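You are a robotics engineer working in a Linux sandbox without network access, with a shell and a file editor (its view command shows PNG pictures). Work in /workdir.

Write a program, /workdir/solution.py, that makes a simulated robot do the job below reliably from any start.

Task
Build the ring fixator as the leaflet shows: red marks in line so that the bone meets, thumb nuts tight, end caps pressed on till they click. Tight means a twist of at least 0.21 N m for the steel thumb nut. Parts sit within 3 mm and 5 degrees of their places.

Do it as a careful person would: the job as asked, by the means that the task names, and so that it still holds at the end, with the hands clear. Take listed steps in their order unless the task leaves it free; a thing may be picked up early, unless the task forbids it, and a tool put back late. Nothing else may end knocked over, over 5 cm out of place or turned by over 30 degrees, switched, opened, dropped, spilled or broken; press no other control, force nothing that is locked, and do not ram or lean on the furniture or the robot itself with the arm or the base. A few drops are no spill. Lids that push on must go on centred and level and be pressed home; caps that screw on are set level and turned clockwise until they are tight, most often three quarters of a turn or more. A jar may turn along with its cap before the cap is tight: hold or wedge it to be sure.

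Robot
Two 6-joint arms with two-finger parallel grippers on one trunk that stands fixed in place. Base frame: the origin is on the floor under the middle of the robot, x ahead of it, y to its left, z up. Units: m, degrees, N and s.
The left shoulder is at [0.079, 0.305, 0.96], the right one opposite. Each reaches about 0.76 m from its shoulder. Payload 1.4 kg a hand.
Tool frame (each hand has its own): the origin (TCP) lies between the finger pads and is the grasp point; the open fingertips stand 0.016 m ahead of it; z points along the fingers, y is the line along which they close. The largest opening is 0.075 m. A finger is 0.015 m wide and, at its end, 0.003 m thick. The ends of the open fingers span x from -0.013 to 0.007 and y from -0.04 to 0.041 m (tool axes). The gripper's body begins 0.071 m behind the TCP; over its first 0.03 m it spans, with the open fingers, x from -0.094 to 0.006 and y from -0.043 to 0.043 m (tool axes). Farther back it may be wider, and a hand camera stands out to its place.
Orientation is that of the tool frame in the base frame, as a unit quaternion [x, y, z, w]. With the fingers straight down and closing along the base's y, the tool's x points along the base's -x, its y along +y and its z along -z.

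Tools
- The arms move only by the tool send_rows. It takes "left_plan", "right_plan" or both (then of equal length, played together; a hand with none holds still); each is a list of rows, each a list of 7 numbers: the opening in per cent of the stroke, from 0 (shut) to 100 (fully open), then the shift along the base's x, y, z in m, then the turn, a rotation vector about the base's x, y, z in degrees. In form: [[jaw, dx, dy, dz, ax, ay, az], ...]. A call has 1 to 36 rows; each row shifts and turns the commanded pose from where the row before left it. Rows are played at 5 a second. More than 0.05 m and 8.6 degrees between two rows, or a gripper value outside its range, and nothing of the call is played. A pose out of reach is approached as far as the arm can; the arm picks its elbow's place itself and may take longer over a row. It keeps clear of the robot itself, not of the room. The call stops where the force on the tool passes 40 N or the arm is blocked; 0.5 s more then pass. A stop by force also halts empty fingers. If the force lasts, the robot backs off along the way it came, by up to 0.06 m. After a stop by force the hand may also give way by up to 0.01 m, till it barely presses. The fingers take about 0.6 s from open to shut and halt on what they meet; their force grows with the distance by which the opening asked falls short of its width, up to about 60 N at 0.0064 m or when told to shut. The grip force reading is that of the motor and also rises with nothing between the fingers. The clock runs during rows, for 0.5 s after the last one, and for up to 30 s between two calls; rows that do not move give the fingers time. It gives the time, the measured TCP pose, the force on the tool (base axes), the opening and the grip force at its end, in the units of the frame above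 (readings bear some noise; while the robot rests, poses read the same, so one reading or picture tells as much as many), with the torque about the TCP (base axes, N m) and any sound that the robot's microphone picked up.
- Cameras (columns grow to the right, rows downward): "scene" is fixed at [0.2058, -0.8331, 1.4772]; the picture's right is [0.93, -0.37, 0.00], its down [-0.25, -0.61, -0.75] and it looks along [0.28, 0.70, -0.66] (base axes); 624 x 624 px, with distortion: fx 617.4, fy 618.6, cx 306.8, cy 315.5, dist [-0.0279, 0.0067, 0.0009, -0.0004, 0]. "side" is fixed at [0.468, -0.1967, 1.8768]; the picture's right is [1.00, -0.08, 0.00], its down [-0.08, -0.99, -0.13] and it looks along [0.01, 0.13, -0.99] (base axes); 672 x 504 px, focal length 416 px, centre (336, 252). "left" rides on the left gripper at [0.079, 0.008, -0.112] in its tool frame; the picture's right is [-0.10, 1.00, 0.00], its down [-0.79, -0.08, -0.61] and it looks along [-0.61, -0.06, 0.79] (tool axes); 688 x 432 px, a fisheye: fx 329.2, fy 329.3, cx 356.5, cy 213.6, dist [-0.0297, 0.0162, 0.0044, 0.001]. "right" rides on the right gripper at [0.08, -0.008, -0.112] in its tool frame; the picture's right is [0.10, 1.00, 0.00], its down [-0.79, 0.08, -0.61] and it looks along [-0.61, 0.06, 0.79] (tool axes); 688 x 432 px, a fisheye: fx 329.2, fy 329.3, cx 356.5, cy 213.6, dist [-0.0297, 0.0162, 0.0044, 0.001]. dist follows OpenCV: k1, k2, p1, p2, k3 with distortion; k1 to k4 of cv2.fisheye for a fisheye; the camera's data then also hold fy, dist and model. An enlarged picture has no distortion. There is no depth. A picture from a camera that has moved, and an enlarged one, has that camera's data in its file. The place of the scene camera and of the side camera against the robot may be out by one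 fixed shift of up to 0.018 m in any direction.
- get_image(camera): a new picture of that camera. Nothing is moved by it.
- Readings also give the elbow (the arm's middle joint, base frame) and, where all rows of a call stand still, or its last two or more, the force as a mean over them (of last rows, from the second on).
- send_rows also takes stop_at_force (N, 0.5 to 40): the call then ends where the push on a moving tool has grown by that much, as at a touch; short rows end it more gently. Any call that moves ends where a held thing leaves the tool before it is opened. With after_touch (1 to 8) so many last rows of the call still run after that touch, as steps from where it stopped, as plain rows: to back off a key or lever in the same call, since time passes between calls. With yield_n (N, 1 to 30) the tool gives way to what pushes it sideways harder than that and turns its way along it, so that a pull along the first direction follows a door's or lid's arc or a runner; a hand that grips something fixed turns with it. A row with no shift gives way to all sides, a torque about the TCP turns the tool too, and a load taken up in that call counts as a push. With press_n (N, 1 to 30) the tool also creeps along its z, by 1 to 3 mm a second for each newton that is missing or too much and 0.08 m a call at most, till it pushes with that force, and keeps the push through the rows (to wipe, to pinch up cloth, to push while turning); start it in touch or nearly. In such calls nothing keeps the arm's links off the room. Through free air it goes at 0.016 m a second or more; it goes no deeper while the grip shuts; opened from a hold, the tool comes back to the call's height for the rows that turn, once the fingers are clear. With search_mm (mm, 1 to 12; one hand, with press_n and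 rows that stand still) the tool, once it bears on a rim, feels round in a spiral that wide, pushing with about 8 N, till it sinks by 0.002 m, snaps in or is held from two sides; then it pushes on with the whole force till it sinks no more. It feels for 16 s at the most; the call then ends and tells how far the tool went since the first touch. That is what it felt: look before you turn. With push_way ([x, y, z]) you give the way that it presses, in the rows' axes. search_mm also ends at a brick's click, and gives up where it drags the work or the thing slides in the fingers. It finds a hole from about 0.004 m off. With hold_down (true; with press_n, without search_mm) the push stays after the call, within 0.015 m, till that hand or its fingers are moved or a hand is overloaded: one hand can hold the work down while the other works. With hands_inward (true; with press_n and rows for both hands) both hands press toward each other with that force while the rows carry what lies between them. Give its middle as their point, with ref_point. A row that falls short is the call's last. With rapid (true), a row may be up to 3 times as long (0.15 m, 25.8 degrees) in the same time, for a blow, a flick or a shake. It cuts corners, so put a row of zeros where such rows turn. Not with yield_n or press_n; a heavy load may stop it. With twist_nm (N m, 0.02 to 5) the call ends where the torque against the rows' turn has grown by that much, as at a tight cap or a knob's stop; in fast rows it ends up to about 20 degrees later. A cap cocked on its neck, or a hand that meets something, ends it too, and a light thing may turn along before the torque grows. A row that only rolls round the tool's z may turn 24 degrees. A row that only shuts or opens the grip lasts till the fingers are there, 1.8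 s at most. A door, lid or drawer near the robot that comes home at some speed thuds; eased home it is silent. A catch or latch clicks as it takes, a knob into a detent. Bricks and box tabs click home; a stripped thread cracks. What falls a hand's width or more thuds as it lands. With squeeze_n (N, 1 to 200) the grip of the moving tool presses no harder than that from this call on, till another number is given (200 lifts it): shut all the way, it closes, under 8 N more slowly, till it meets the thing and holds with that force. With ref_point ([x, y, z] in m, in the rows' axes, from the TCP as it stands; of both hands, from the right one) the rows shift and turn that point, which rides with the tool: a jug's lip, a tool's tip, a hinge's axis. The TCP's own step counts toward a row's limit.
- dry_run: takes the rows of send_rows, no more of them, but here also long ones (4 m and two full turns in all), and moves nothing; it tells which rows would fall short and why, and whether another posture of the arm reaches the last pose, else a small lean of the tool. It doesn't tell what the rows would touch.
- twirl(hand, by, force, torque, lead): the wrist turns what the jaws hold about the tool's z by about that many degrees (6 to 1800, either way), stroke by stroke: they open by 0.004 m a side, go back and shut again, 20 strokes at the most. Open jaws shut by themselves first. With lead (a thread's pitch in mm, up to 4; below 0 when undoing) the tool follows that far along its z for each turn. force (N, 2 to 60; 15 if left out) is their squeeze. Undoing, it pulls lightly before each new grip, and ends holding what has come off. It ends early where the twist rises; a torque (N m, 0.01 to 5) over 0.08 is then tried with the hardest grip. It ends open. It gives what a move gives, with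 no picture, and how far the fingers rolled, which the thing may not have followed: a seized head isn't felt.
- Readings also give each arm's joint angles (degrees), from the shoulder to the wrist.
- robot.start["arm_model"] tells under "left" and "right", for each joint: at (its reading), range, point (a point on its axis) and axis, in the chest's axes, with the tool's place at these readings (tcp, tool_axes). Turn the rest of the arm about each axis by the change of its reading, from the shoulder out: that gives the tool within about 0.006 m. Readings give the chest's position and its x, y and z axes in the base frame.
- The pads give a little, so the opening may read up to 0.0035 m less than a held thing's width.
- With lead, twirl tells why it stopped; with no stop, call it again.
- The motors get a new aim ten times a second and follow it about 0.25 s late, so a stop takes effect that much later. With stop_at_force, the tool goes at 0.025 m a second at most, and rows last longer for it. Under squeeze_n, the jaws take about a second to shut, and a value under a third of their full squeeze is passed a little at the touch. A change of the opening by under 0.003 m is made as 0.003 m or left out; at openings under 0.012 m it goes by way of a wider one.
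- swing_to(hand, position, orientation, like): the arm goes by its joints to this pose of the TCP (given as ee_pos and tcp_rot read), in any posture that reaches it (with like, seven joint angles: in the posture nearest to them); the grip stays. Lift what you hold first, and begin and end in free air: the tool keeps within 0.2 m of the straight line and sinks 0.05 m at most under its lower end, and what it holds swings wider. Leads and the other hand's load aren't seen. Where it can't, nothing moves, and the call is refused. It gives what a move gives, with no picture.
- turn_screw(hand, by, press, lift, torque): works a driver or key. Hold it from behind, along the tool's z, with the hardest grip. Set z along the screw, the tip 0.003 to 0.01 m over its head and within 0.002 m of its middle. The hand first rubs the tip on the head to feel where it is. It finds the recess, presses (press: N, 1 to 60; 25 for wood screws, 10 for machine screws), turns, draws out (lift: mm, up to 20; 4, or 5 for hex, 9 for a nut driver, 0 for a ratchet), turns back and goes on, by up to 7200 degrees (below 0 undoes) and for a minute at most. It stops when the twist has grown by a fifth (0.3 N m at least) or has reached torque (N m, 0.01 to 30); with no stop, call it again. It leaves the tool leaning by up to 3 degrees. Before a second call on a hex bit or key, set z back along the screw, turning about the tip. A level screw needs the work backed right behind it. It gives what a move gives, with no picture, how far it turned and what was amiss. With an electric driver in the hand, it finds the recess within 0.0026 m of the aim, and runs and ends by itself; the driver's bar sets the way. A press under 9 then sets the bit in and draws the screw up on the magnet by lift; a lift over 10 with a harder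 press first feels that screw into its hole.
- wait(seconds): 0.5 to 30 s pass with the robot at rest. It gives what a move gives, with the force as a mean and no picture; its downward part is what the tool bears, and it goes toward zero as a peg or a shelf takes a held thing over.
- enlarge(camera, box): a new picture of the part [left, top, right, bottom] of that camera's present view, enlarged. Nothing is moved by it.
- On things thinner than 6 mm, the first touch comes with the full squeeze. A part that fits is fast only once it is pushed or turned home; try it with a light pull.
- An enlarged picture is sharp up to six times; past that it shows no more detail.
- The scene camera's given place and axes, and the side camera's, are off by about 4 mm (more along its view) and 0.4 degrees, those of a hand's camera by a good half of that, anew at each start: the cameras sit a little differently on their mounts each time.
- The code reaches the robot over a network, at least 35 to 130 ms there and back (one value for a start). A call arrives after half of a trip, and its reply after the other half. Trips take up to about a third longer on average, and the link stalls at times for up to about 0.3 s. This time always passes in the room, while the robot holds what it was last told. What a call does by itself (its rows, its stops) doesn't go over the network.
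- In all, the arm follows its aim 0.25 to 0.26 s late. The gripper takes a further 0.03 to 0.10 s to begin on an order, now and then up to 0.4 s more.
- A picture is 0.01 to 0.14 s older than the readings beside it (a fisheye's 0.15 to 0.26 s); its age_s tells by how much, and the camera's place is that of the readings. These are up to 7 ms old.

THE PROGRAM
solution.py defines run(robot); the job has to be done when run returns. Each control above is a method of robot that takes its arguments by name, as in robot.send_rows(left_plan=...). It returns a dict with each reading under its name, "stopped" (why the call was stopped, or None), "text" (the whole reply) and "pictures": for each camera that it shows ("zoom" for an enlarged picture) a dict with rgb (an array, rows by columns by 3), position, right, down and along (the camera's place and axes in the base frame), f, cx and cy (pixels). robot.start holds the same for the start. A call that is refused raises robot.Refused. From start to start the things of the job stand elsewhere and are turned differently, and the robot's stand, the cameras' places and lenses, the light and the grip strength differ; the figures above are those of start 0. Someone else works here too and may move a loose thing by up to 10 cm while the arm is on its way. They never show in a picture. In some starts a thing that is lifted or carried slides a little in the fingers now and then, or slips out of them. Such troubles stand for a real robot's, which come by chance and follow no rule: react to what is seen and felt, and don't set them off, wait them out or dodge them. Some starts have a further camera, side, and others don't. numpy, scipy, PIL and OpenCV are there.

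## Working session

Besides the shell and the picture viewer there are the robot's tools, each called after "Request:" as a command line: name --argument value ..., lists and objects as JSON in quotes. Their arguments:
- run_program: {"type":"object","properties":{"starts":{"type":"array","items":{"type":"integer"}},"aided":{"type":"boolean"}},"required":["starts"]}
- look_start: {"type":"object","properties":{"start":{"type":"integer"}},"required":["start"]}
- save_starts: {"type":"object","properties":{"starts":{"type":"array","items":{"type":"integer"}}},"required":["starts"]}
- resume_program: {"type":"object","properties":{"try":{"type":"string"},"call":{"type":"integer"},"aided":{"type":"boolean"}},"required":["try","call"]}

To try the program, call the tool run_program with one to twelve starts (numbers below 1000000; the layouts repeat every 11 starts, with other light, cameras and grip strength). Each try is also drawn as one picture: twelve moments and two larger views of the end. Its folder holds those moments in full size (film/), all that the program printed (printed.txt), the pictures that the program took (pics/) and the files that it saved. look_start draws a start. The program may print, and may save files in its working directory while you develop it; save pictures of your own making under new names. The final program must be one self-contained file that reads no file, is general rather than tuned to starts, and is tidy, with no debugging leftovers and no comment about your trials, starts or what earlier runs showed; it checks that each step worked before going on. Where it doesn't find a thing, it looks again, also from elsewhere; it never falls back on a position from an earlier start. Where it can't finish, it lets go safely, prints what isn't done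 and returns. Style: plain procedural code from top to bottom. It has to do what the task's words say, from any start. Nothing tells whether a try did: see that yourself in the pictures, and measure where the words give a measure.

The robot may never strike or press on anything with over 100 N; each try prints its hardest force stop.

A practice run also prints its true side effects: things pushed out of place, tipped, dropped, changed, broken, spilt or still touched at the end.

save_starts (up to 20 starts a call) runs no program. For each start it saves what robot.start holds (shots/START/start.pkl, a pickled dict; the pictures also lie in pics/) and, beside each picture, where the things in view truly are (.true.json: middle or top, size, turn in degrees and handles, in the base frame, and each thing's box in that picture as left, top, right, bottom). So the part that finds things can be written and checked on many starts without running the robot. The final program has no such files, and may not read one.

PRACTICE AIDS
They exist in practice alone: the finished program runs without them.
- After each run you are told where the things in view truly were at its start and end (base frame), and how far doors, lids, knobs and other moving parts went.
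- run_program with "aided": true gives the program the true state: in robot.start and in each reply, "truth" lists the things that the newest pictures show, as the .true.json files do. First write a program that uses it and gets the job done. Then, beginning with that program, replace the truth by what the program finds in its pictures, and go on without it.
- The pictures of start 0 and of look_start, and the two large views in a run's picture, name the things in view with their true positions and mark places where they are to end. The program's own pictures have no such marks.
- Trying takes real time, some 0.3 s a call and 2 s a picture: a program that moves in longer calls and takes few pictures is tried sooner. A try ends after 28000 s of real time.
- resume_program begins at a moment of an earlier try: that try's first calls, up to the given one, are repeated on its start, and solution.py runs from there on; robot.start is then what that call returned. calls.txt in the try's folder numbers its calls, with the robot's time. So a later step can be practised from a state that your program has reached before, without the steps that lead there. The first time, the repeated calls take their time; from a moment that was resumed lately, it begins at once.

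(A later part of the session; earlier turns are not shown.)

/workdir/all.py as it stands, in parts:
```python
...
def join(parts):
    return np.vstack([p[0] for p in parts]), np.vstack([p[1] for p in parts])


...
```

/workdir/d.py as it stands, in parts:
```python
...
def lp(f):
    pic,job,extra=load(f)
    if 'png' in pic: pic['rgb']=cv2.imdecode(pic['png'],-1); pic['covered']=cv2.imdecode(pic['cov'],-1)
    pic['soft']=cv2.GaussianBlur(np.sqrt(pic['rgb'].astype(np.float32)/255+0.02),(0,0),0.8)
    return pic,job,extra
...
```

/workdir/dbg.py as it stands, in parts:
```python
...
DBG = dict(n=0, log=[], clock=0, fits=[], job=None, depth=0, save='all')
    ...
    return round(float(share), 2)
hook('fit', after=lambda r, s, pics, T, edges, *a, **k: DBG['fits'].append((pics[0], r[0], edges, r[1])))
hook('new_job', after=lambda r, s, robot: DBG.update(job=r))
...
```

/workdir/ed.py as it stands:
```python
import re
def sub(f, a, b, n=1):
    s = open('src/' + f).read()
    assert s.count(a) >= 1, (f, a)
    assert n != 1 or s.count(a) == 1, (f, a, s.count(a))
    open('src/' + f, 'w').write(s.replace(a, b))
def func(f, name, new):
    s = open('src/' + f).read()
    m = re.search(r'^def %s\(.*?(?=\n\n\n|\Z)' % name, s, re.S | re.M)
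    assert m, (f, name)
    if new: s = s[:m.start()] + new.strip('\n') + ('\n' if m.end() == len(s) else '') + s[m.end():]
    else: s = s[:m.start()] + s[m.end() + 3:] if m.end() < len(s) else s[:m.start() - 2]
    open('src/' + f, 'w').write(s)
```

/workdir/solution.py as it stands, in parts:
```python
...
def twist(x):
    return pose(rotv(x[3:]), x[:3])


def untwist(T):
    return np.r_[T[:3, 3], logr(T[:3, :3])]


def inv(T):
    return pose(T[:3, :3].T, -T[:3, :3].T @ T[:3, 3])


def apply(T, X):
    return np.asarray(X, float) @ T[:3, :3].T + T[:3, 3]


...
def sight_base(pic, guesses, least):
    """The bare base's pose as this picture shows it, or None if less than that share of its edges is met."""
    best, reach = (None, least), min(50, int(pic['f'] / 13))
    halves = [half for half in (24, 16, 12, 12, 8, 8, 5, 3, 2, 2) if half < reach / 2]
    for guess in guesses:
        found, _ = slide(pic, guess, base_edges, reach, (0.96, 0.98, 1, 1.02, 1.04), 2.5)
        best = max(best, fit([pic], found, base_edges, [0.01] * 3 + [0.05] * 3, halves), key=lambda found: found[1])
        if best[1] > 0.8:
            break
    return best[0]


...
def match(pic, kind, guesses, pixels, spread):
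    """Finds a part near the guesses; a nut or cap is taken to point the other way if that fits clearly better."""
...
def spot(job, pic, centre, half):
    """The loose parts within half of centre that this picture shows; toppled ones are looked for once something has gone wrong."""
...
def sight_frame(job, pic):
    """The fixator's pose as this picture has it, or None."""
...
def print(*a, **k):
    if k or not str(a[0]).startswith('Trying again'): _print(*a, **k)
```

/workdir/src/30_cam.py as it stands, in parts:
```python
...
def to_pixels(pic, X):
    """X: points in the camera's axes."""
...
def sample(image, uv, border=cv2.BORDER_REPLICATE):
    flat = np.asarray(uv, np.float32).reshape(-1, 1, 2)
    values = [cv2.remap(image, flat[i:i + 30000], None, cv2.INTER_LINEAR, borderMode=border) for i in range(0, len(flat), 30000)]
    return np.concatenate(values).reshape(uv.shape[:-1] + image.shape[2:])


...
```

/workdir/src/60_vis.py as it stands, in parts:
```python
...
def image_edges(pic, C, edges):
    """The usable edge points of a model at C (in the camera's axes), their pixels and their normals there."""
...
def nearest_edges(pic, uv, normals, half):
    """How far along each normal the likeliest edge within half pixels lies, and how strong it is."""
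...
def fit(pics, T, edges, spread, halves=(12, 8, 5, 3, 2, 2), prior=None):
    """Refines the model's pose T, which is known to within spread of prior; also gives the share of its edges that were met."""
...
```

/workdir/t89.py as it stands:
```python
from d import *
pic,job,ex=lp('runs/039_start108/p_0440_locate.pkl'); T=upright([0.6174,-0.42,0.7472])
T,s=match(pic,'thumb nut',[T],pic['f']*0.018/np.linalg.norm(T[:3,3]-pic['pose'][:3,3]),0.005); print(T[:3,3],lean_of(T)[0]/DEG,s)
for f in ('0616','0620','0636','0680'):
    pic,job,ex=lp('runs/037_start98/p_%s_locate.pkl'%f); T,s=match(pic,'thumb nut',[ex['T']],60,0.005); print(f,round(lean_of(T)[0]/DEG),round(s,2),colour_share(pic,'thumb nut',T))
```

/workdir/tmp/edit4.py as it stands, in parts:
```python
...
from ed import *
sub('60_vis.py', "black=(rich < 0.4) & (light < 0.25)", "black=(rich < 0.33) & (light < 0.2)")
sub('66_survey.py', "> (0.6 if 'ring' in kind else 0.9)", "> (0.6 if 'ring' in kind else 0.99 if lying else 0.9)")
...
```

```bash
cd /workdir && python3 - <<'E'
from ed import *
import re,glob
func('60_vis.py','fit','''def fit(pic, T, edges, spread, halves):
    """Refines the model's pose T, which is known to within spread; also gives the share of its edges that were met."""
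    prior, stiff = T, np.asarray(spread, float) ** -2
    for half in halves:
        C = inv(pic['pose']) @ T
        X, uv, normals = image_edges(pic, C, edges)
        if len(X) < 12:
            return T, 0.0
        J = np.stack([((to_pixels(pic, apply(C @ twist(e), X)) - uv) * normals).sum(1) / 1e-5 for e in np.eye(6) * 1e-5], 1)
        (off, strength), x = nearest_edges(pic, uv, normals, half), np.zeros(6)
        for scale in np.maximum(half * np.array([1, 0.6, 0.4, 0.3]), 0.6):
            w = np.minimum(strength / 0.015, 1) / (1 + ((off - J @ x) / scale) ** 2) ** 2 / (1 + half / 3)
            x = np.linalg.solve(J.T @ (J * w[:, None]) + np.diag(stiff), J.T @ (w * off) + stiff * untwist(inv(T) @ prior))
        T = T @ twist(x)
    return T, np.mean((strength > 0) & (np.abs(off - J @ x) < 1.2))
''')
for f in glob.glob('src/*.py'):
    s=open(f).read(); open(f,'w').write(s.replace('fit([pic], ','fit(pic, '))
func('30_cam.py','sample','''def sample(image, uv):
    flat = np.asarray(uv, np.float32).reshape(-1, 1, 2)
    values = [cv2.remap(image, flat[i:i + 30000], None, cv2.INTER_LINEAR, borderMode=cv2.BORDER_REPLICATE) for i in range(0, len(flat), 30000)]
    return np.concatenate(values).reshape(uv.shape[:-1] + image.shape[2:])
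''')
s=open('dbg.py').read().replace("lambda r, s, pics, T, edges, *a, **k: DBG['fits'].append((pics[0],","lambda r, s, pic, T, edges, *a, **k: DBG['fits'].append((pic,"); open('dbg.py','w').write(s)
E
python3 t89.py; grep -n "sample(" src/*.py | grep -i "border\|BORDER" | cut -c1-100; python3 build.py; python3 lint.py | tail -2; awk 'length>150' solution.py | wc -l; grep -n "open(\|pickle\|truth\|print(" solution.py | cut -c1-140
cat > t90.py <<'E'
from d import *
# smoke test of every picture routine of the clean source on saved pictures
r='runs/039_start111/'
pic,job,ex=lp(sorted(glob.glob(r+'p_*_frame.pkl'))[-3]); print('frame',sight_frame(job,pic) is not None)
pic,job,ex=lp(sorted(glob.glob(r+'p_*_spot.pkl'))[0]); print('spot',[(t['kind'],round(float(t['share']),2)) for t in spot(job,pic,ex['centre'],0.16)])
for f in sorted(glob.glob(r+'p_*_locate.pkl'))[::7]:
    pic,job,ex=lp(f); T,s=match(pic,ex['kind'],[ex['T']],40,0.005); print(ex['kind'],round(s,2),round(ex['share'],2),(1000*(T-ex['T'])[:3,3]).round(1))
E
python3 t90.py; mkdir -p old/src_v8 && cp src/*.py old/src_v8/; cp solution.py old/solution_v8.py
```

```text
[ 0.6157 -0.3908  0.7485] 0.0 0.9818181818181818
0616 180 0.86 1.0
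0620 180 0.82 1.0
0636 90 0.87 0.75
0680 90 0.78 0.7916666666666666
unused globals ['run']
longest line 147 lines 1911
0
1790:            print('While freeing the hands, %s.' % mishap)
1825:    print('Trying again: %s.' % mishap)
1903:        print('The fixator is built.')
1905:        print('Stopped: %s. Not done: %s.' % (trouble, ', '.join(kind for kind, _ in steps)))
1911:            print('While clearing the hands, %s.' % mishap)
frame True
spot [('gold ring', 0.97), ('collar', 0.74)]
short spacer 0.92 0.92 [-0.  0. -0.]
blue ring 0.89 0.89 [-0.  0.  0.]
gold ring 0.83 0.83 [ 0. -0.  0.]
collar 0.96 0.96 [ 0.  -0.1 -0. ]
end cap 0.96 0.94 [-0.  0.  0.]
```

Request:
run_program --starts '[113,114,115,116,117,118,119,120,121,122,123]'

```text
start 113: the program ran to its end; ended at 1919 s after 1210 calls; force stops 0; side effects: none; picture: runs/040_start113/film.png
truly, at the start (base frame, m): fixator base middle [0.533, 0.0, 0.826], turned -90.0 degrees; blue fixator ring middle [0.601, 0.207, 0.788], turned -17.0 degrees; gold fixator ring middle [0.578, -0.231, 0.786], turned -172.0 degrees; long spacer middle [0.418, 0.349, 0.775], turned -75.0 degrees; short spacer middle [0.404, 0.402, 0.768], turned -75.0 degrees; steel collar middle [0.463, -0.381, 0.752], turned -84.0 degrees; long spacer middle [0.471, 0.363, 0.775], turned -75.0 degrees; short spacer middle [0.457, 0.416, 0.768], turned -75.0 degrees; steel collar middle [0.518, -0.375, 0.752], turned -84.0 degrees; long spacer middle [0.524, 0.378, 0.775], turned -75.0 degrees; short spacer middle [0.51, 0.431, 0.768], turned -75.0 degrees; steel collar middle [0.573, -0.37, 0.752], turned -84.0 degrees; steel thumb nut middle [0.468, -0.43, 0.755], turned -84.0 degrees; end cap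 middle [0.473, -0.48, 0.756], turned -84.0 degrees; steel thumb nut middle [0.523, -0.425, 0.755], turned -84.0 degrees; end cap middle [0.528, -0.475, 0.756], turned -84.0 degrees
truly, at the end (base frame, m): fixator base middle [0.533, 0.0, 0.826], turned -90.0 degrees; blue fixator ring middle [0.533, 0.0, 0.816], turned -90.0 degrees; gold fixator ring middle [0.534, -0.001, 0.875], turned -91.0 degrees; long spacer middle [0.504, 0.052, 0.841], turned 168.0 degrees; short spacer middle [0.503, 0.052, 0.788], turned 177.0 degrees; steel collar middle [0.503, -0.052, 0.879], turned 23.0 degrees; long spacer middle [0.503, -0.052, 0.841], turned -58.0 degrees; short spacer middle [0.503, -0.052, 0.788], turned -70.0 degrees; steel collar middle [0.503, 0.052, 0.879], turned 31.0 degrees; long spacer middle [0.593, -0.001, 0.841], turned -48.0 degrees; short spacer middle [0.593, 0.0, 0.788], turned -96.0 degrees; steel collar middle [0.593, -0.001, 0.879], turned 20.0 degrees; steel thumb nut middle [0.503, -0.052, 0.891], turned -53.0 degrees; end cap middle [0.503, -0.052, 0.911], turned 4.0 degrees; steel thumb nut middle [0.503, 0.052, 0.891], turned -2.0 degrees; end cap middle [0.503, 0.052, 0.911], turned 51.0 degrees
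Trying again: the part has slipped out of the fingers.
Trying again: the thumb nut is not where it was.
The fixator is built.

start 114: the program ran to its end; ended at 1987 s after 1317 calls; force stops 0; side effects: none; picture: runs/040_start114/film.png
truly, at the start (base frame, m): fixator base middle [0.533, 0.0, 0.826], turned -90.0 degrees; blue fixator ring middle [0.657, 0.206, 0.788], turned -5.0 degrees; gold fixator ring middle [0.652, -0.21, 0.786], turned -166.0 degrees; long spacer middle [0.37, 0.297, 0.775], turned -111.0 degrees; short spacer middle [0.389, 0.348, 0.768], turned -111.0 degrees; steel collar middle [0.405, -0.37, 0.752], turned -86.0 degrees; long spacer middle [0.421, 0.277, 0.775], turned -111.0 degrees; short spacer middle [0.441, 0.328, 0.768], turned -111.0 degrees; steel collar middle [0.459, -0.367, 0.752], turned -86.0 degrees; long spacer middle [0.473, 0.257, 0.775], turned -111.0 degrees; short spacer middle [0.492, 0.309, 0.768], turned -111.0 degrees; steel collar middle [0.514, -0.363, 0.752], turned -86.0 degrees; steel thumb nut middle [0.408, -0.42, 0.755], turned -86.0 degrees; end cap middle [0.411, -0.47, 0.756], turned -86.0 degrees; steel thumb nut middle [0.463, -0.416, 0.755], turned -86.0 degrees; end cap middle [0.466, -0.466, 0.756], turned -86.0 degrees
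truly, at the end (base frame, m): fixator base middle [0.533, 0.0, 0.826], turned -90.0 degrees; blue fixator ring middle [0.534, 0.0, 0.816], turned -90.0 degrees; gold fixator ring middle [0.534, 0.001, 0.875], turned -90.0 degrees; long spacer middle [0.502, -0.052, 0.841], turned -78.0 degrees; short spacer middle [0.503, 0.052, 0.788], turned 142.0 degrees; steel collar middle [0.503, 0.052, 0.879], turned 29.0 degrees; long spacer middle [0.503, 0.052, 0.841], turned -68.0 degrees; short spacer middle [0.503, -0.052, 0.788], turned -83.0 degrees; steel collar middle [0.592, -0.001, 0.879], turned 21.0 degrees; long spacer middle [0.593, -0.001, 0.841], turned -78.0 degrees; short spacer middle [0.593, -0.001, 0.788], turned -68.0 degrees; steel collar middle [0.502, -0.052, 0.879], turned 19.0 degrees; steel thumb nut middle [0.503, 0.052, 0.891], turned 3.0 degrees; end cap middle [0.503, -0.052, 0.911], turned 28.0 degrees; steel thumb nut middle [0.593, 0.0, 0.891], turned -5.0 degrees; end cap middle [0.593, 0.0, 0.911], turned 34.0 degrees
Trying again: the gold ring is not where it was.
Trying again: the right arm was stopped (stopped in row 3 (right hand): the arm was blocked; the commanded pose is now the measured one).
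While freeing the hands, the right arm was stopped (out of reach).
Trying again: the right arm was stopped (stopped in row 3 (right hand): the arm was blocked; the commanded pose is now the measured one).
While freeing the hands, the right arm was stopped (out of reach).
Stopped: the end cap does not go home. Not done: end cap.

start 115: the program ran to its end; ended at 2030 s after 1335 calls; force stops 0; side effects: none; picture: runs/040_start115/film.png
truly, at the start (base frame, m): fixator base middle [0.55, -0.004, 0.826], turned -88.0 degrees; blue fixator ring middle [0.548, 0.2, 0.788], turned -35.0 degrees; gold fixator ring middle [0.508, -0.207, 0.786], turned -160.0 degrees; long spacer middle [0.485, 0.394, 0.775], turned -105.0 degrees; short spacer middle [0.5, 0.447, 0.768], turned -105.0 degrees; steel collar middle [0.451, -0.356, 0.752], turned -93.0 degrees; long spacer middle [0.538, 0.379, 0.775], turned -105.0 degrees; short spacer middle [0.553, 0.432, 0.768], turned -105.0 degrees; steel collar middle [0.506, -0.359, 0.752], turned -93.0 degrees; long spacer middle [0.591, 0.365, 0.775], turned -105.0 degrees; short spacer middle [0.606, 0.418, 0.768], turned -105.0 degrees; steel collar middle [0.561, -0.361, 0.752], turned -93.0 degrees; steel thumb nut middle [0.449, -0.406, 0.755], turned -93.0 degrees; end cap middle [0.447, -0.456, 0.756], turned -93.0 degrees; steel thumb nut middle [0.504, -0.409, 0.755], turned -93.0 degrees; end cap middle [0.502, -0.459, 0.756], turned -93.0 degrees
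truly, at the end (base frame, m): fixator base middle [0.55, -0.004, 0.826], turned -88.0 degrees; blue fixator ring middle [0.55, -0.003, 0.816], turned -88.0 degrees; gold fixator ring middle [0.549, -0.003, 0.875], turned -88.0 degrees; long spacer middle [0.518, 0.047, 0.841], turned -94.0 degrees; short spacer middle [0.61, -0.002, 0.788], turned -124.0 degrees; steel collar middle [0.521, -0.056, 0.879], turned 8.0 degrees; long spacer middle [0.61, -0.002, 0.841], turned -79.0 degrees; short spacer middle [0.518, 0.048, 0.788], turned -96.0 degrees; steel collar middle [0.609, -0.002, 0.879], turned -27.0 degrees; long spacer middle [0.521, -0.056, 0.841], turned -92.0 degrees; short spacer middle [0.521, -0.057, 0.788], turned -102.0 degrees; steel collar middle [0.518, 0.048, 0.879], turned 17.0 degrees; steel thumb nut middle [0.518, 0.047, 0.891], turned -9.0 degrees; end cap middle [0.521, -0.057, 0.911], turned 0.0 degrees; steel thumb nut middle [0.61, -0.002, 0.891], turned -51.0 degrees; end cap middle [0.61, -0.002, 0.911], turned 24.0 degrees
The fixator is built.

start 116: the program ran to its end; ended at 1558 s after 946 calls; force stops 0; side effects: none; picture: runs/040_start116/film.png
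truly, at the start (base frame, m): fixator base middle [0.483, 0.25, 0.826], turned -90.0 degrees; blue fixator ring middle [0.504, 0.447, 0.788], turned -9.0 degrees; gold fixator ring middle [0.525, 0.068, 0.786], turned -176.0 degrees; long spacer middle [0.512, 0.584, 0.775], turned -81.0 degrees; short spacer middle [0.503, 0.638, 0.768], turned -81.0 degrees; steel collar middle [0.414, -0.101, 0.752], turned -122.0 degrees; long spacer middle [0.566, 0.593, 0.775], turned -81.0 degrees; short spacer middle [0.557, 0.647, 0.768], turned -81.0 degrees; steel collar middle [0.461, -0.13, 0.752], turned -122.0 degrees; long spacer middle [0.621, 0.602, 0.775], turned -81.0 degrees; short spacer middle [0.612, 0.656, 0.768], turned -81.0 degrees; steel collar middle [0.508, -0.159, 0.752], turned -122.0 degrees; steel thumb nut middle [0.388, -0.143, 0.755], turned -122.0 degrees; end cap middle [0.361, -0.185, 0.756], turned -122.0 degrees; steel thumb nut middle [0.435, -0.172, 0.755], turned -122.0 degrees; end cap middle [0.408, -0.215, 0.756], turned -122.0 degrees
truly, at the end (base frame, m): fixator base middle [0.483, 0.25, 0.826], turned -90.0 degrees; blue fixator ring middle [0.483, 0.25, 0.816], turned -90.0 degrees; gold fixator ring middle [0.483, 0.249, 0.875], turned -90.0 degrees; long spacer middle [0.543, 0.25, 0.841], turned -70.0 degrees; short spacer middle [0.543, 0.25, 0.788], turned -107.0 degrees; steel collar middle [0.543, 0.25, 0.879], turned -50.0 degrees; long spacer middle [0.453, 0.302, 0.841], turned -77.0 degrees; short spacer middle [0.453, 0.302, 0.788], turned -74.0 degrees; steel collar middle [0.453, 0.302, 0.879], turned -26.0 degrees; long spacer middle [0.453, 0.198, 0.841], turned -168.0 degrees; short spacer middle [0.454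, 0.198, 0.788], turned -155.0 degrees; steel collar middle [0.453, 0.198, 0.879], turned -105.0 degrees; steel thumb nut middle [0.543, 0.25, 0.891], turned -84.0 degrees; end cap middle [0.543, 0.25, 0.911], turned -77.0 degrees; steel thumb nut middle [0.453, 0.302, 0.891], turned -145.0 degrees; end cap middle [0.453, 0.302, 0.911], turned -115.0 degrees
The fixator is built.

start 117: the program ran to its end; ended at 1761 s after 1047 calls; force stops 0; side effects: none; picture: runs/040_start117/film.png
truly, at the start (base frame, m): fixator base middle [0.483, -0.05, 0.826], turned -90.0 degrees; blue fixator ring middle [0.531, 0.146, 0.788], turned -6.0 degrees; gold fixator ring middle [0.464, -0.254, 0.786], turned -178.0 degrees; long spacer middle [0.471, 0.331, 0.775], turned -98.0 degrees; short spacer middle [0.478, 0.386, 0.768], turned -98.0 degrees; steel collar middle [0.501, -0.403, 0.752], turned -81.0 degrees; long spacer middle [0.525, 0.324, 0.775], turned -98.0 degrees; short spacer middle [0.533, 0.378, 0.768], turned -98.0 degrees; steel collar middle [0.555, -0.394, 0.752], turned -81.0 degrees; long spacer middle [0.58, 0.316, 0.775], turned -98.0 degrees; short spacer middle [0.587, 0.371, 0.768], turned -98.0 degrees; steel collar middle [0.61, -0.386, 0.752], turned -81.0 degrees; steel thumb nut middle [0.509, -0.452, 0.755], turned -81.0 degrees; end cap middle [0.517, -0.502, 0.756], turned -81.0 degrees; steel thumb nut middle [0.563, -0.444, 0.755], turned -81.0 degrees; end cap middle [0.571, -0.493, 0.756], turned -81.0 degrees
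truly, at the end (base frame, m): fixator base middle [0.483, -0.05, 0.826], turned -90.0 degrees; blue fixator ring middle [0.483, -0.05, 0.816], turned -90.0 degrees; gold fixator ring middle [0.483, -0.05, 0.875], turned -90.0 degrees; long spacer middle [0.453, 0.002, 0.841], turned -94.0 degrees; short spacer middle [0.543, -0.05, 0.788], turned -92.0 degrees; steel collar middle [0.452, -0.102, 0.879], turned 35.0 degrees; long spacer middle [0.452, -0.103, 0.841], turned -80.0 degrees; short spacer middle [0.452, -0.102, 0.788], turned -89.0 degrees; steel collar middle [0.453, 0.002, 0.879], turned 25.0 degrees; long spacer middle [0.543, -0.051, 0.841], turned -70.0 degrees; short spacer middle [0.453, 0.002, 0.788], turned -118.0 degrees; steel collar middle [0.542, -0.05, 0.879], turned 0.0 degrees; steel thumb nut middle [0.543, -0.051, 0.891], turned -1.0 degrees; end cap middle [0.453, 0.002, 0.911], turned 48.0 degrees; steel thumb nut middle [0.453, 0.002, 0.891], turned -3.0 degrees; end cap middle [0.543, -0.051, 0.911], turned 9.0 degrees
Trying again: the fingers did not close on the collar.
The fixator is built.

start 118: the program ran to its end; ended at 1844 s after 1149 calls; force stops 0; side effects: none; picture: runs/040_start118/film.png
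truly, at the start (base frame, m): fixator base middle [0.533, 0.1, 0.826], turned -90.0 degrees; blue fixator ring middle [0.548, 0.3, 0.788], turned -35.0 degrees; gold fixator ring middle [0.593, -0.094, 0.786], turned -165.0 degrees; long spacer middle [0.507, 0.459, 0.775], turned -94.0 degrees; short spacer middle [0.511, 0.513, 0.768], turned -94.0 degrees; steel collar middle [0.463, -0.239, 0.752], turned -111.0 degrees; long spacer middle [0.562, 0.454, 0.775], turned -94.0 degrees; short spacer middle [0.566, 0.509, 0.768], turned -94.0 degrees; steel collar middle [0.514, -0.259, 0.752], turned -111.0 degrees; long spacer middle [0.617, 0.45, 0.775], turned -94.0 degrees; short spacer middle [0.621, 0.505, 0.768], turned -94.0 degrees; steel collar middle [0.566, -0.279, 0.752], turned -111.0 degrees; steel thumb nut middle [0.445, -0.286, 0.755], turned -111.0 degrees; end cap middle [0.427, -0.333, 0.756], turned -111.0 degrees; steel thumb nut middle [0.496, -0.306, 0.755], turned -111.0 degrees; end cap middle [0.478, -0.352, 0.756], turned -111.0 degrees
truly, at the end (base frame, m): fixator base middle [0.533, 0.1, 0.826], turned -90.0 degrees; blue fixator ring middle [0.534, 0.1, 0.816], turned -89.0 degrees; gold fixator ring middle [0.534, 0.1, 0.875], turned -90.0 degrees; long spacer middle [0.593, 0.1, 0.841], turned -74.0 degrees; short spacer middle [0.502, 0.048, 0.788], turned -103.0 degrees; steel collar middle [0.593, 0.1, 0.879], turned -124.0 degrees; long spacer middle [0.503, 0.151, 0.841], turned -106.0 degrees; short spacer middle [0.504, 0.152, 0.788], turned -118.0 degrees; steel collar middle [0.503, 0.048, 0.879], turned -9.0 degrees; long spacer middle [0.503, 0.048, 0.841], turned -137.0 degrees; short spacer middle [0.593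, 0.1, 0.788], turned -98.0 degrees; steel collar middle [0.503, 0.152, 0.879], turned -11.0 degrees; steel thumb nut middle [0.503, 0.048, 0.891], turned -44.0 degrees; end cap middle [0.503, 0.048, 0.911], turned -3.0 degrees; steel thumb nut middle [0.593, 0.1, 0.891], turned 70.0 degrees; end cap middle [0.593, 0.1, 0.911], turned -19.0 degrees
The fixator is built.

start 119: the program ran to its end; ended at 2104 s after 1287 calls; force stops 0; side effects: none; picture: runs/040_start119/film.png
truly, at the start (base frame, m): fixator base middle [0.533, 0.0, 0.826], turned -90.0 degrees; blue fixator ring middle [0.548, 0.2, 0.788], turned -35.0 degrees; gold fixator ring middle [0.529, -0.235, 0.786], turned -165.0 degrees; long spacer middle [0.46, 0.368, 0.775], turned -93.0 degrees; short spacer middle [0.463, 0.423, 0.768], turned -93.0 degrees; steel collar middle [0.498, -0.377, 0.752], turned -83.0 degrees; long spacer middle [0.514, 0.365, 0.775], turned -93.0 degrees; short spacer middle [0.517, 0.42, 0.768], turned -93.0 degrees; steel collar middle [0.552, -0.371, 0.752], turned -83.0 degrees; long spacer middle [0.569, 0.362, 0.775], turned -93.0 degrees; short spacer middle [0.572, 0.417, 0.768], turned -93.0 degrees; steel collar middle [0.607, -0.364, 0.752], turned -83.0 degrees; steel thumb nut middle [0.503, -0.427, 0.755], turned -83.0 degrees; end cap middle [0.509, -0.477, 0.756], turned -83.0 degrees; steel thumb nut middle [0.558, -0.42, 0.755], turned -83.0 degrees; end cap middle [0.564, -0.47, 0.756], turned -83.0 degrees
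truly, at the end (base frame, m): fixator base middle [0.532, 0.0, 0.826], turned -90.0 degrees; blue fixator ring middle [0.532, 0.0, 0.816], turned -90.0 degrees; gold fixator ring middle [0.532, 0.0, 0.875], turned -90.0 degrees; long spacer middle [0.503, -0.052, 0.841], turned -74.0 degrees; short spacer middle [0.502, 0.052, 0.788], turned -77.0 degrees; steel collar middle [0.502, -0.052, 0.879], turned 24.0 degrees; long spacer middle [0.503, 0.052, 0.841], turned -65.0 degrees; short spacer middle [0.593, 0.0, 0.788], turned -62.0 degrees; steel collar middle [0.503, 0.053, 0.879], turned 31.0 degrees; long spacer middle [0.592, -0.001, 0.841], turned -65.0 degrees; short spacer middle [0.502, -0.052, 0.788], turned -77.0 degrees; steel collar middle [0.592, 0.0, 0.879], turned 9.0 degrees; steel thumb nut middle [0.503, 0.052, 0.891], turned -2.0 degrees; end cap middle [0.592, 0.0, 0.911], turned 44.0 degrees; steel thumb nut middle [0.502, -0.052, 0.891], turned -47.0 degrees; end cap middle [0.502, -0.052, 0.911], turned -16.0 degrees
The fixator is built.

start 120: the program ran to its end; ended at 1920 s after 1151 calls; force stops 0; side effects: none; picture: runs/040_start120/film.png
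truly, at the start (base frame, m): fixator base middle [0.533, 0.2, 0.826], turned -90.0 degrees; blue fixator ring middle [0.446, 0.397, 0.788], turned -70.0 degrees; gold fixator ring middle [0.522, 0.011, 0.786], turned -169.0 degrees; long spacer middle [0.424, 0.578, 0.775], turned -85.0 degrees; short spacer middle [0.419, 0.633, 0.768], turned -85.0 degrees; steel collar middle [0.46, -0.152, 0.752], turned -83.0 degrees; long spacer middle [0.479, 0.583, 0.775], turned -85.0 degrees; short spacer middle [0.474, 0.638, 0.768], turned -85.0 degrees; steel collar middle [0.515, -0.145, 0.752], turned -83.0 degrees; long spacer middle [0.533, 0.588, 0.775], turned -85.0 degrees; short spacer middle [0.529, 0.642, 0.768], turned -85.0 degrees; steel collar middle [0.569, -0.138, 0.752], turned -83.0 degrees; steel thumb nut middle [0.466, -0.201, 0.755], turned -83.0 degrees; end cap middle [0.472, -0.251, 0.756], turned -83.0 degrees; steel thumb nut middle [0.521, -0.194, 0.755], turned -83.0 degrees; end cap middle [0.527, -0.244, 0.756], turned -83.0 degrees
truly, at the end (base frame, m): fixator base middle [0.533, 0.2, 0.826], turned -90.0 degrees; blue fixator ring middle [0.533, 0.2, 0.816], turned -90.0 degrees; gold fixator ring middle [0.533, 0.199, 0.875], turned -90.0 degrees; long spacer middle [0.502, 0.148, 0.841], turned 168.0 degrees; short spacer middle [0.503, 0.148, 0.788], turned 171.0 degrees; steel collar middle [0.592, 0.199, 0.879], turned -52.0 degrees; long spacer middle [0.593, 0.199, 0.841], turned -124.0 degrees; short spacer middle [0.593, 0.2, 0.788], turned -132.0 degrees; steel collar middle [0.503, 0.252, 0.879], turned 2.0 degrees; long spacer middle [0.503, 0.252, 0.841], turned -104.0 degrees; short spacer middle [0.503, 0.252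, 0.788], turned -144.0 degrees; steel collar middle [0.502, 0.148, 0.879], turned -20.0 degrees; steel thumb nut middle [0.593, 0.2, 0.891], turned -114.0 degrees; end cap middle [0.593, 0.2, 0.911], turned -89.0 degrees; steel thumb nut middle [0.503, 0.252, 0.891], turned -137.0 degrees; end cap middle [0.503, 0.148, 0.911], turned 46.0 degrees
Trying again: the part has slipped out of the fingers.
Trying again: the end cap has been shifted.
Trying again: the end cap has been shifted.
The fixator is built.

start 121: the program ran to its end; ended at 1704 s after 1051 calls; force stops 0; side effects: none; picture: runs/040_start121/film.png
truly, at the start (base frame, m): fixator base middle [0.533, -0.1, 0.826], turned -90.0 degrees; blue fixator ring middle [0.548, 0.1, 0.788], turned -35.0 degrees; gold fixator ring middle [0.484, -0.293, 0.786], turned -177.0 degrees; long spacer middle [0.448, 0.313, 0.775], turned -118.0 degrees; short spacer middle [0.473, 0.361, 0.768], turned -118.0 degrees; steel collar middle [0.488, -0.435, 0.752], turned -102.0 degrees; long spacer middle [0.496, 0.287, 0.775], turned -118.0 degrees; short spacer middle [0.522, 0.335, 0.768], turned -118.0 degrees; steel collar middle [0.542, -0.446, 0.752], turned -102.0 degrees; long spacer middle [0.545, 0.261, 0.775], turned -118.0 degrees; short spacer middle [0.57, 0.31, 0.768], turned -118.0 degrees; steel collar middle [0.596, -0.457, 0.752], turned -102.0 degrees; steel thumb nut middle [0.478, -0.484, 0.755], turned -102.0 degrees; end cap middle [0.468, -0.533, 0.756], turned -102.0 degrees; steel thumb nut middle [0.532, -0.495, 0.755], turned -102.0 degrees; end cap middle [0.522, -0.544, 0.756], turned -102.0 degrees
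truly, at the end (base frame, m): fixator base middle [0.533, -0.1, 0.826], turned -90.0 degrees; blue fixator ring middle [0.533, -0.101, 0.816], turned -90.0 degrees; gold fixator ring middle [0.532, -0.1, 0.875], turned -90.0 degrees; long spacer middle [0.503, -0.152, 0.841], turned 150.0 degrees; short spacer middle [0.503, -0.048, 0.788], turned -101.0 degrees; steel collar middle [0.502, -0.048, 0.879], turned 18.0 degrees; long spacer middle [0.593, -0.101, 0.841], turned -107.0 degrees; short spacer middle [0.593, -0.101, 0.788], turned -80.0 degrees; steel collar middle [0.592, -0.1, 0.879], turned -1.0 degrees; long spacer middle [0.502, -0.048, 0.841], turned -90.0 degrees; short spacer middle [0.502, -0.152, 0.788], turned -119.0 degrees; steel collar middle [0.503, -0.152, 0.879], turned -60.0 degrees; steel thumb nut middle [0.593, -0.1, 0.891], turned -14.0 degrees; end cap middle [0.593, -0.1, 0.911], turned 16.0 degrees; steel thumb nut middle [0.503, -0.152, 0.891], turned -68.0 degrees; end cap middle [0.503, -0.152, 0.911], turned -36.0 degrees
Trying again: the part has slipped out of the fingers.
The fixator is built.

start 122: the program ran to its end; ended at 1455 s after 873 calls; force stops 0; side effects: none; picture: runs/040_start122/film.png
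truly, at the start (base frame, m): fixator base middle [0.433, 0.2, 0.826], turned -90.0 degrees; blue fixator ring middle [0.449, 0.4, 0.788], turned -35.0 degrees; gold fixator ring middle [0.555, -0.011, 0.786], turned -161.0 degrees; long spacer middle [0.472, 0.578, 0.775], turned -94.0 degrees; short spacer middle [0.476, 0.632, 0.768], turned -94.0 degrees; steel collar middle [0.281, -0.145, 0.752], turned -89.0 degrees; long spacer middle [0.527, 0.574, 0.775], turned -94.0 degrees; short spacer middle [0.531, 0.628, 0.768], turned -94.0 degrees; steel collar middle [0.336, -0.144, 0.752], turned -89.0 degrees; long spacer middle [0.582, 0.57, 0.775], turned -94.0 degrees; short spacer middle [0.586, 0.624, 0.768], turned -94.0 degrees; steel collar middle [0.391, -0.143, 0.752], turned -89.0 degrees; steel thumb nut middle [0.282, -0.195, 0.755], turned -89.0 degrees; end cap middle [0.283, -0.245, 0.756], turned -89.0 degrees; steel thumb nut middle [0.337, -0.194, 0.755], turned -89.0 degrees; end cap middle [0.337, -0.244, 0.756], turned -89.0 degrees
truly, at the end (base frame, m): fixator base middle [0.433, 0.2, 0.826], turned -90.0 degrees; blue fixator ring middle [0.433, 0.2, 0.816], turned -90.0 degrees; gold fixator ring middle [0.433, 0.2, 0.875], turned -90.0 degrees; long spacer middle [0.493, 0.2, 0.841], turned -161.0 degrees; short spacer middle [0.492, 0.2, 0.788], turned -144.0 degrees; steel collar middle [0.403, 0.148, 0.879], turned -76.0 degrees; long spacer middle [0.403, 0.252, 0.841], turned -133.0 degrees; short spacer middle [0.404, 0.252, 0.788], turned -177.0 degrees; steel collar middle [0.403, 0.252, 0.879], turned -83.0 degrees; long spacer middle [0.403, 0.148, 0.841], turned -173.0 degrees; short spacer middle [0.403, 0.148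, 0.788], turned 176.0 degrees; steel collar middle [0.493, 0.2, 0.879], turned -20.0 degrees; steel thumb nut middle [0.403, 0.148, 0.891], turned -101.0 degrees; end cap middle [0.403, 0.252, 0.911], turned -74.0 degrees; steel thumb nut middle [0.403, 0.252, 0.891], turned -98.0 degrees; end cap middle [0.493, 0.2, 0.911], turned -73.0 degrees
The fixator is built.

start 123: the program ran to its end; ended at 2131 s after 1372 calls; force stops 0; side effects: none; picture: runs/040_start123/film.png
truly, at the start (base frame, m): fixator base middle [0.578, -0.054, 0.826], turned -90.0 degrees; blue fixator ring middle [0.62, 0.159, 0.788], turned -11.0 degrees; gold fixator ring middle [0.487, -0.275, 0.786], turned -178.0 degrees; long spacer middle [0.495, 0.304, 0.775], turned -56.0 degrees; short spacer middle [0.464, 0.35, 0.768], turned -56.0 degrees; steel collar middle [0.509, -0.398, 0.752], turned -95.0 degrees; long spacer middle [0.541, 0.335, 0.775], turned -56.0 degrees; short spacer middle [0.51, 0.38, 0.768], turned -56.0 degrees; steel collar middle [0.564, -0.402, 0.752], turned -95.0 degrees; long spacer middle [0.586, 0.366, 0.775], turned -56.0 degrees; short spacer middle [0.556, 0.411, 0.768], turned -56.0 degrees; steel collar middle [0.619, -0.407, 0.752], turned -95.0 degrees; steel thumb nut middle [0.505, -0.448, 0.755], turned -95.0 degrees; end cap middle [0.501, -0.498, 0.756], turned -95.0 degrees; steel thumb nut middle [0.56, -0.452, 0.755], turned -95.0 degrees; end cap middle [0.556, -0.502, 0.756], turned -95.0 degrees
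truly, at the end (base frame, m): fixator base middle [0.577, -0.054, 0.826], turned -90.0 degrees; blue fixator ring middle [0.578, -0.053, 0.816], turned -90.0 degrees; gold fixator ring middle [0.577, -0.053, 0.875], turned -90.0 degrees; long spacer middle [0.638, -0.054, 0.841], turned -58.0 degrees; short spacer middle [0.547, -0.002, 0.788], turned -17.0 degrees; steel collar middle [0.637, -0.053, 0.879], turned -46.0 degrees; long spacer middle [0.547, -0.001, 0.841], turned -26.0 degrees; short spacer middle [0.548, -0.106, 0.788], turned -70.0 degrees; steel collar middle [0.547, -0.002, 0.879], turned 17.0 degrees; long spacer middle [0.548, -0.106, 0.841], turned -90.0 degrees; short spacer middle [0.637, -0.053, 0.788], turned -23.0 degrees; steel collar middle [0.548, -0.106, 0.879], turned -22.0 degrees; steel thumb nut middle [0.637, -0.054, 0.891], turned -66.0 degrees; end cap middle [0.637, -0.054, 0.911], turned -20.0 degrees; steel thumb nut middle [0.548, -0.106, 0.891], turned -67.0 degrees; end cap middle [0.548, -0.106, 0.911], turned -25.0 degrees
Trying again: the part has slipped out of the fingers.
Trying again: the part has slipped out of the fingers.
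The fixator is built.
```

```bash
cd /workdir; ls runs/040_start114 | head; tail -75 runs/040_start114/calls.txt | cut -c1-170 | awk '{printf "%s | ", $0} NR%3==0{print ""}'; ls runs/040_start114/pics | tail -30 | tr '\n' ' '
```

```text
calls.txt
film
film.png
pics
printed.txt
solution.py
1243 1889.1 s enlarge | 1244 1889.3 s enlarge | 1245 1892.2 s send_rows | 
1246 1892.3 s enlarge | 1247 1894.6 s send_rows | 1248 1896.7 s send_rows | 
1249 1898.7 s send_rows | 1250 1900.6 s send_rows | 1251 1902.6 s send_rows | 
1252 1902.7 s enlarge | 1253 1903.7 s send_rows | 1254 1904.9 s send_rows | 
1255 1906.0 s send_rows | 1256 1907.2 s send_rows | 1257 1908.3 s send_rows | 
1258 1909.5 s send_rows | 1259 1910.7 s send_rows | 1260 1911.8 s send_rows | 
1261 1913.0 s send_rows | 1262 1914.2 s send_rows | 1263 1915.3 s send_rows | 
1264 1917.5 s send_rows | 1265 1918.5 s send_rows | 1266 1920.1 s send_rows | 
1267 1921.4 s send_rows | 1268 1924.2 s send_rows | 1269 1924.2 s enlarge | 
1270 1924.4 s enlarge | 1271 1927.4 s send_rows | 1272 1927.4 s enlarge | 
1273 1929.5 s send_rows | 1274 1931.7 s send_rows | 1275 1931.8 s enlarge | 
1276 1932.8 s send_rows | 1277 1934.0 s send_rows | 1278 1935.2 s send_rows | 
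1279 1936.3 s send_rows | 1280 1937.5 s send_rows | 1281 1938.7 s send_rows | 
1282 1939.8 s send_rows | 1283 1941.0 s send_rows | 1284 1942.1 s send_rows | 
1285 1943.3 s send_rows | 1286 1944.4 s send_rows | 1287 1946.6 s send_rows | 
1288 1947.6 s send_rows | 1289 1949.1 s send_rows | 1290 1950.4 s send_rows | 
1291 1953.2 s send_rows | 1292 1953.2 s enlarge | 1293 1953.4 s enlarge | 
1294 1956.4 s send_rows | 1295 1956.4 s enlarge | 1296 1958.5 s send_rows | 
1297 1960.7 s send_rows | 1298 1960.8 s enlarge | 1299 1961.9 s send_rows | 
1300 1963.0 s send_rows | 1301 1964.2 s send_rows | 1302 1965.3 s send_rows | 
1303 1966.5 s send_rows | 1304 1967.7 s send_rows | 1305 1968.8 s send_rows | 
1306 1970.0 s send_rows | 1307 1971.1 s send_rows | 1308 1972.3 s send_rows | 
1309 1973.5 s send_rows | 1310 1975.6 s send_rows | 1311 1976.6 s send_rows | 
1312 1978.1 s send_rows | 1313 1979.1 s send_rows | 1314 1981.9 s send_rows | 
1315 1981.9 s enlarge | 1316 1982.1 s enlarge | 1317 1987.2 s send_rows | 
755_zoom.json 755_zoom.png 756_zoom.json 756_zoom.png 771_zoom.json 771_zoom.png 772_zoom.json 772_zoom.png 924_zoom.json 924_zoom.png 925_zoom.json 925_zoom.png 927_zoom.json 927_zoom.png 931_zoom.json 931_zoom.png 935_zoom.json 935_zoom.png 939_zoom.json 939_zoom.png 940_zoom.json 940_zoom.png 943_zoom.json 943_zoom.png 944_zoom.json 944_zoom.png 952_zoom.json 952_zoom.png 953_zoom.json 953_zoom.png 
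```

View /workdir/runs/040_start114/film.png

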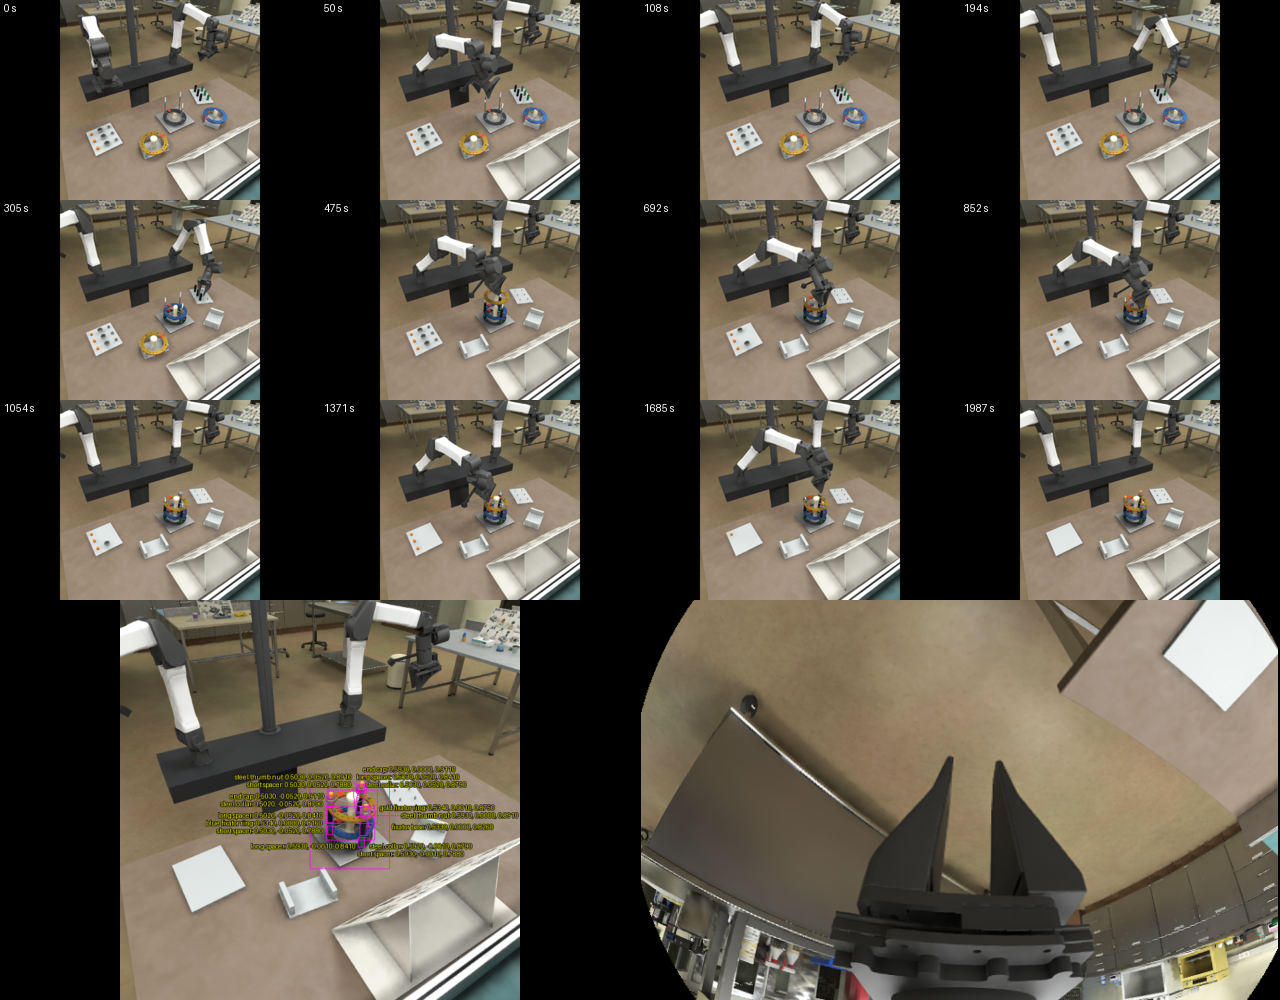

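```bash
cd /workdir && grep -v -E "^[0-9]+ [0-9.]+ s (send_rows|enlarge|get_image)$" runs/040_start114/calls.txt | cut -c1-200 | head -20; python3 - <<'E'
rows=[l.split() for l in open('/workdir/runs/040_start114/calls.txt')]
out=[];t0=None
for r in rows:
    n,t=int(r[0]),float(r[1])
    if n>=920 and n<=1200: out.append(('\n%d:'%n if r[3]!='send_rows' and out and not out[-1].endswith('E') and out[-1][-1]!='E' else '')+('E' if r[3]!='send_rows' else '%.1f'%(t-t0)))
    t0=t
print(' '.join(out))
E
grep -h " cap " runs/03[349]_start*/trace.txt | grep "cap [TF]" | awk '{print $4,$6}' | sort | uniq -c | sort -k3 -n; grep -h "HEARD" runs/039_start*/trace.txt | cut -d']' -f2 | sort | uniq -c
```

```text
1.5 1.6 1.7 1.1 4.4 1.0 1.5 1.6 1.5 1.6 1.2 4.3 1.5 1.5 1.6 1.5 1.7 1.2 4.3 1.0 1.6 1.6 1.6 1.6 1.2 4.4 0.9 1.6 1.5 1.6 1.6 1.1 4.4 1.4 1.6 1.6 1.5 1.9 1.1 4.4 1.0 1.5 1.6 1.5 1.6 1.2 4.3 1.5 1.6 1.5 1.6 1.5 1.2 4.4 1.0 1.5 1.6 1.6 1.8 1.1 4.4 1.0 1.5 1.6 1.5 1.6 1.1 4.4 1.0 1.7 1.6 1.5 1.6 1.2 4.3 1.0 1.6 1.5 1.6 1.5 1.2 4.3 1.0 1.6 1.5 1.4 1.3 1.4 1.3 1.4 1.6 1.3 1.4 0.9 1.6 1.3 1.8 
1017:E E 5.8 
1020:E 2.1 2.1 2.0 2.0 1.9 
1026:E 2.0 2.0 0.9 1.4 5.6 
1032:E 1.8 2.0 2.0 
1036:E E 2.0 2.0 
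1040:E E 2.0 2.0 2.0 
1045:E E 2.0 2.0 
1049:E E 1.9 1.4 1.1 1.2 1.1 1.2 2.2 0.7 1.4 1.0 1.7 
1062:E E 5.6 
1065:E 2.1 1.7 2.2 
1069:E 1.0 1.4 5.8 
1073:E 1.9 2.1 
1076:E E 2.1 1.9 2.0 
1081:E E 1.9 1.3 1.2 1.1 1.2 2.2 0.7 1.6 0.9 1.8 
1093:E E 5.9 
1096:E 2.0 2.2 2.0 1.9 
1101:E 2.0 1.0 1.3 5.4 
1106:E 1.8 2.0 
1109:E E 1.9 1.4 1.1 1.2 1.2 1.1 1.2 1.1 1.2 1.1 1.2 1.7 0.7 1.4 2.0 
1126:E E 2.2 
1129:E 2.1 2.2 
1132:E 1.1 1.1 1.2 1.2 1.1 1.2 1.1 1.2 1.1 1.2 1.2 2.1 1.0 1.5 1.2 2.2 
1149:E E 2.1 
1152:E 2.1 2.3 
1155:E 1.1 1.2 1.1 1.2 1.1 1.2 1.1 1.2 1.2 1.1 1.7 0.7 1.4 2.2 
1170:E E 2.9 
1173:E 2.0 2.2 2.0 
1177:E 1.1 1.1 1.3 1.1 1.2 1.2 1.1 1.2 1.1 1.2 1.1 2.3 1.0 1.3 1.2 2.7 
1194:E E 2.9 
1197:E 2.0 2.2 
1200:E
      4 True 11
     23 True 14
     23 True 17
     19 True 20
      9 True 23
     24  HEARD: snap
```

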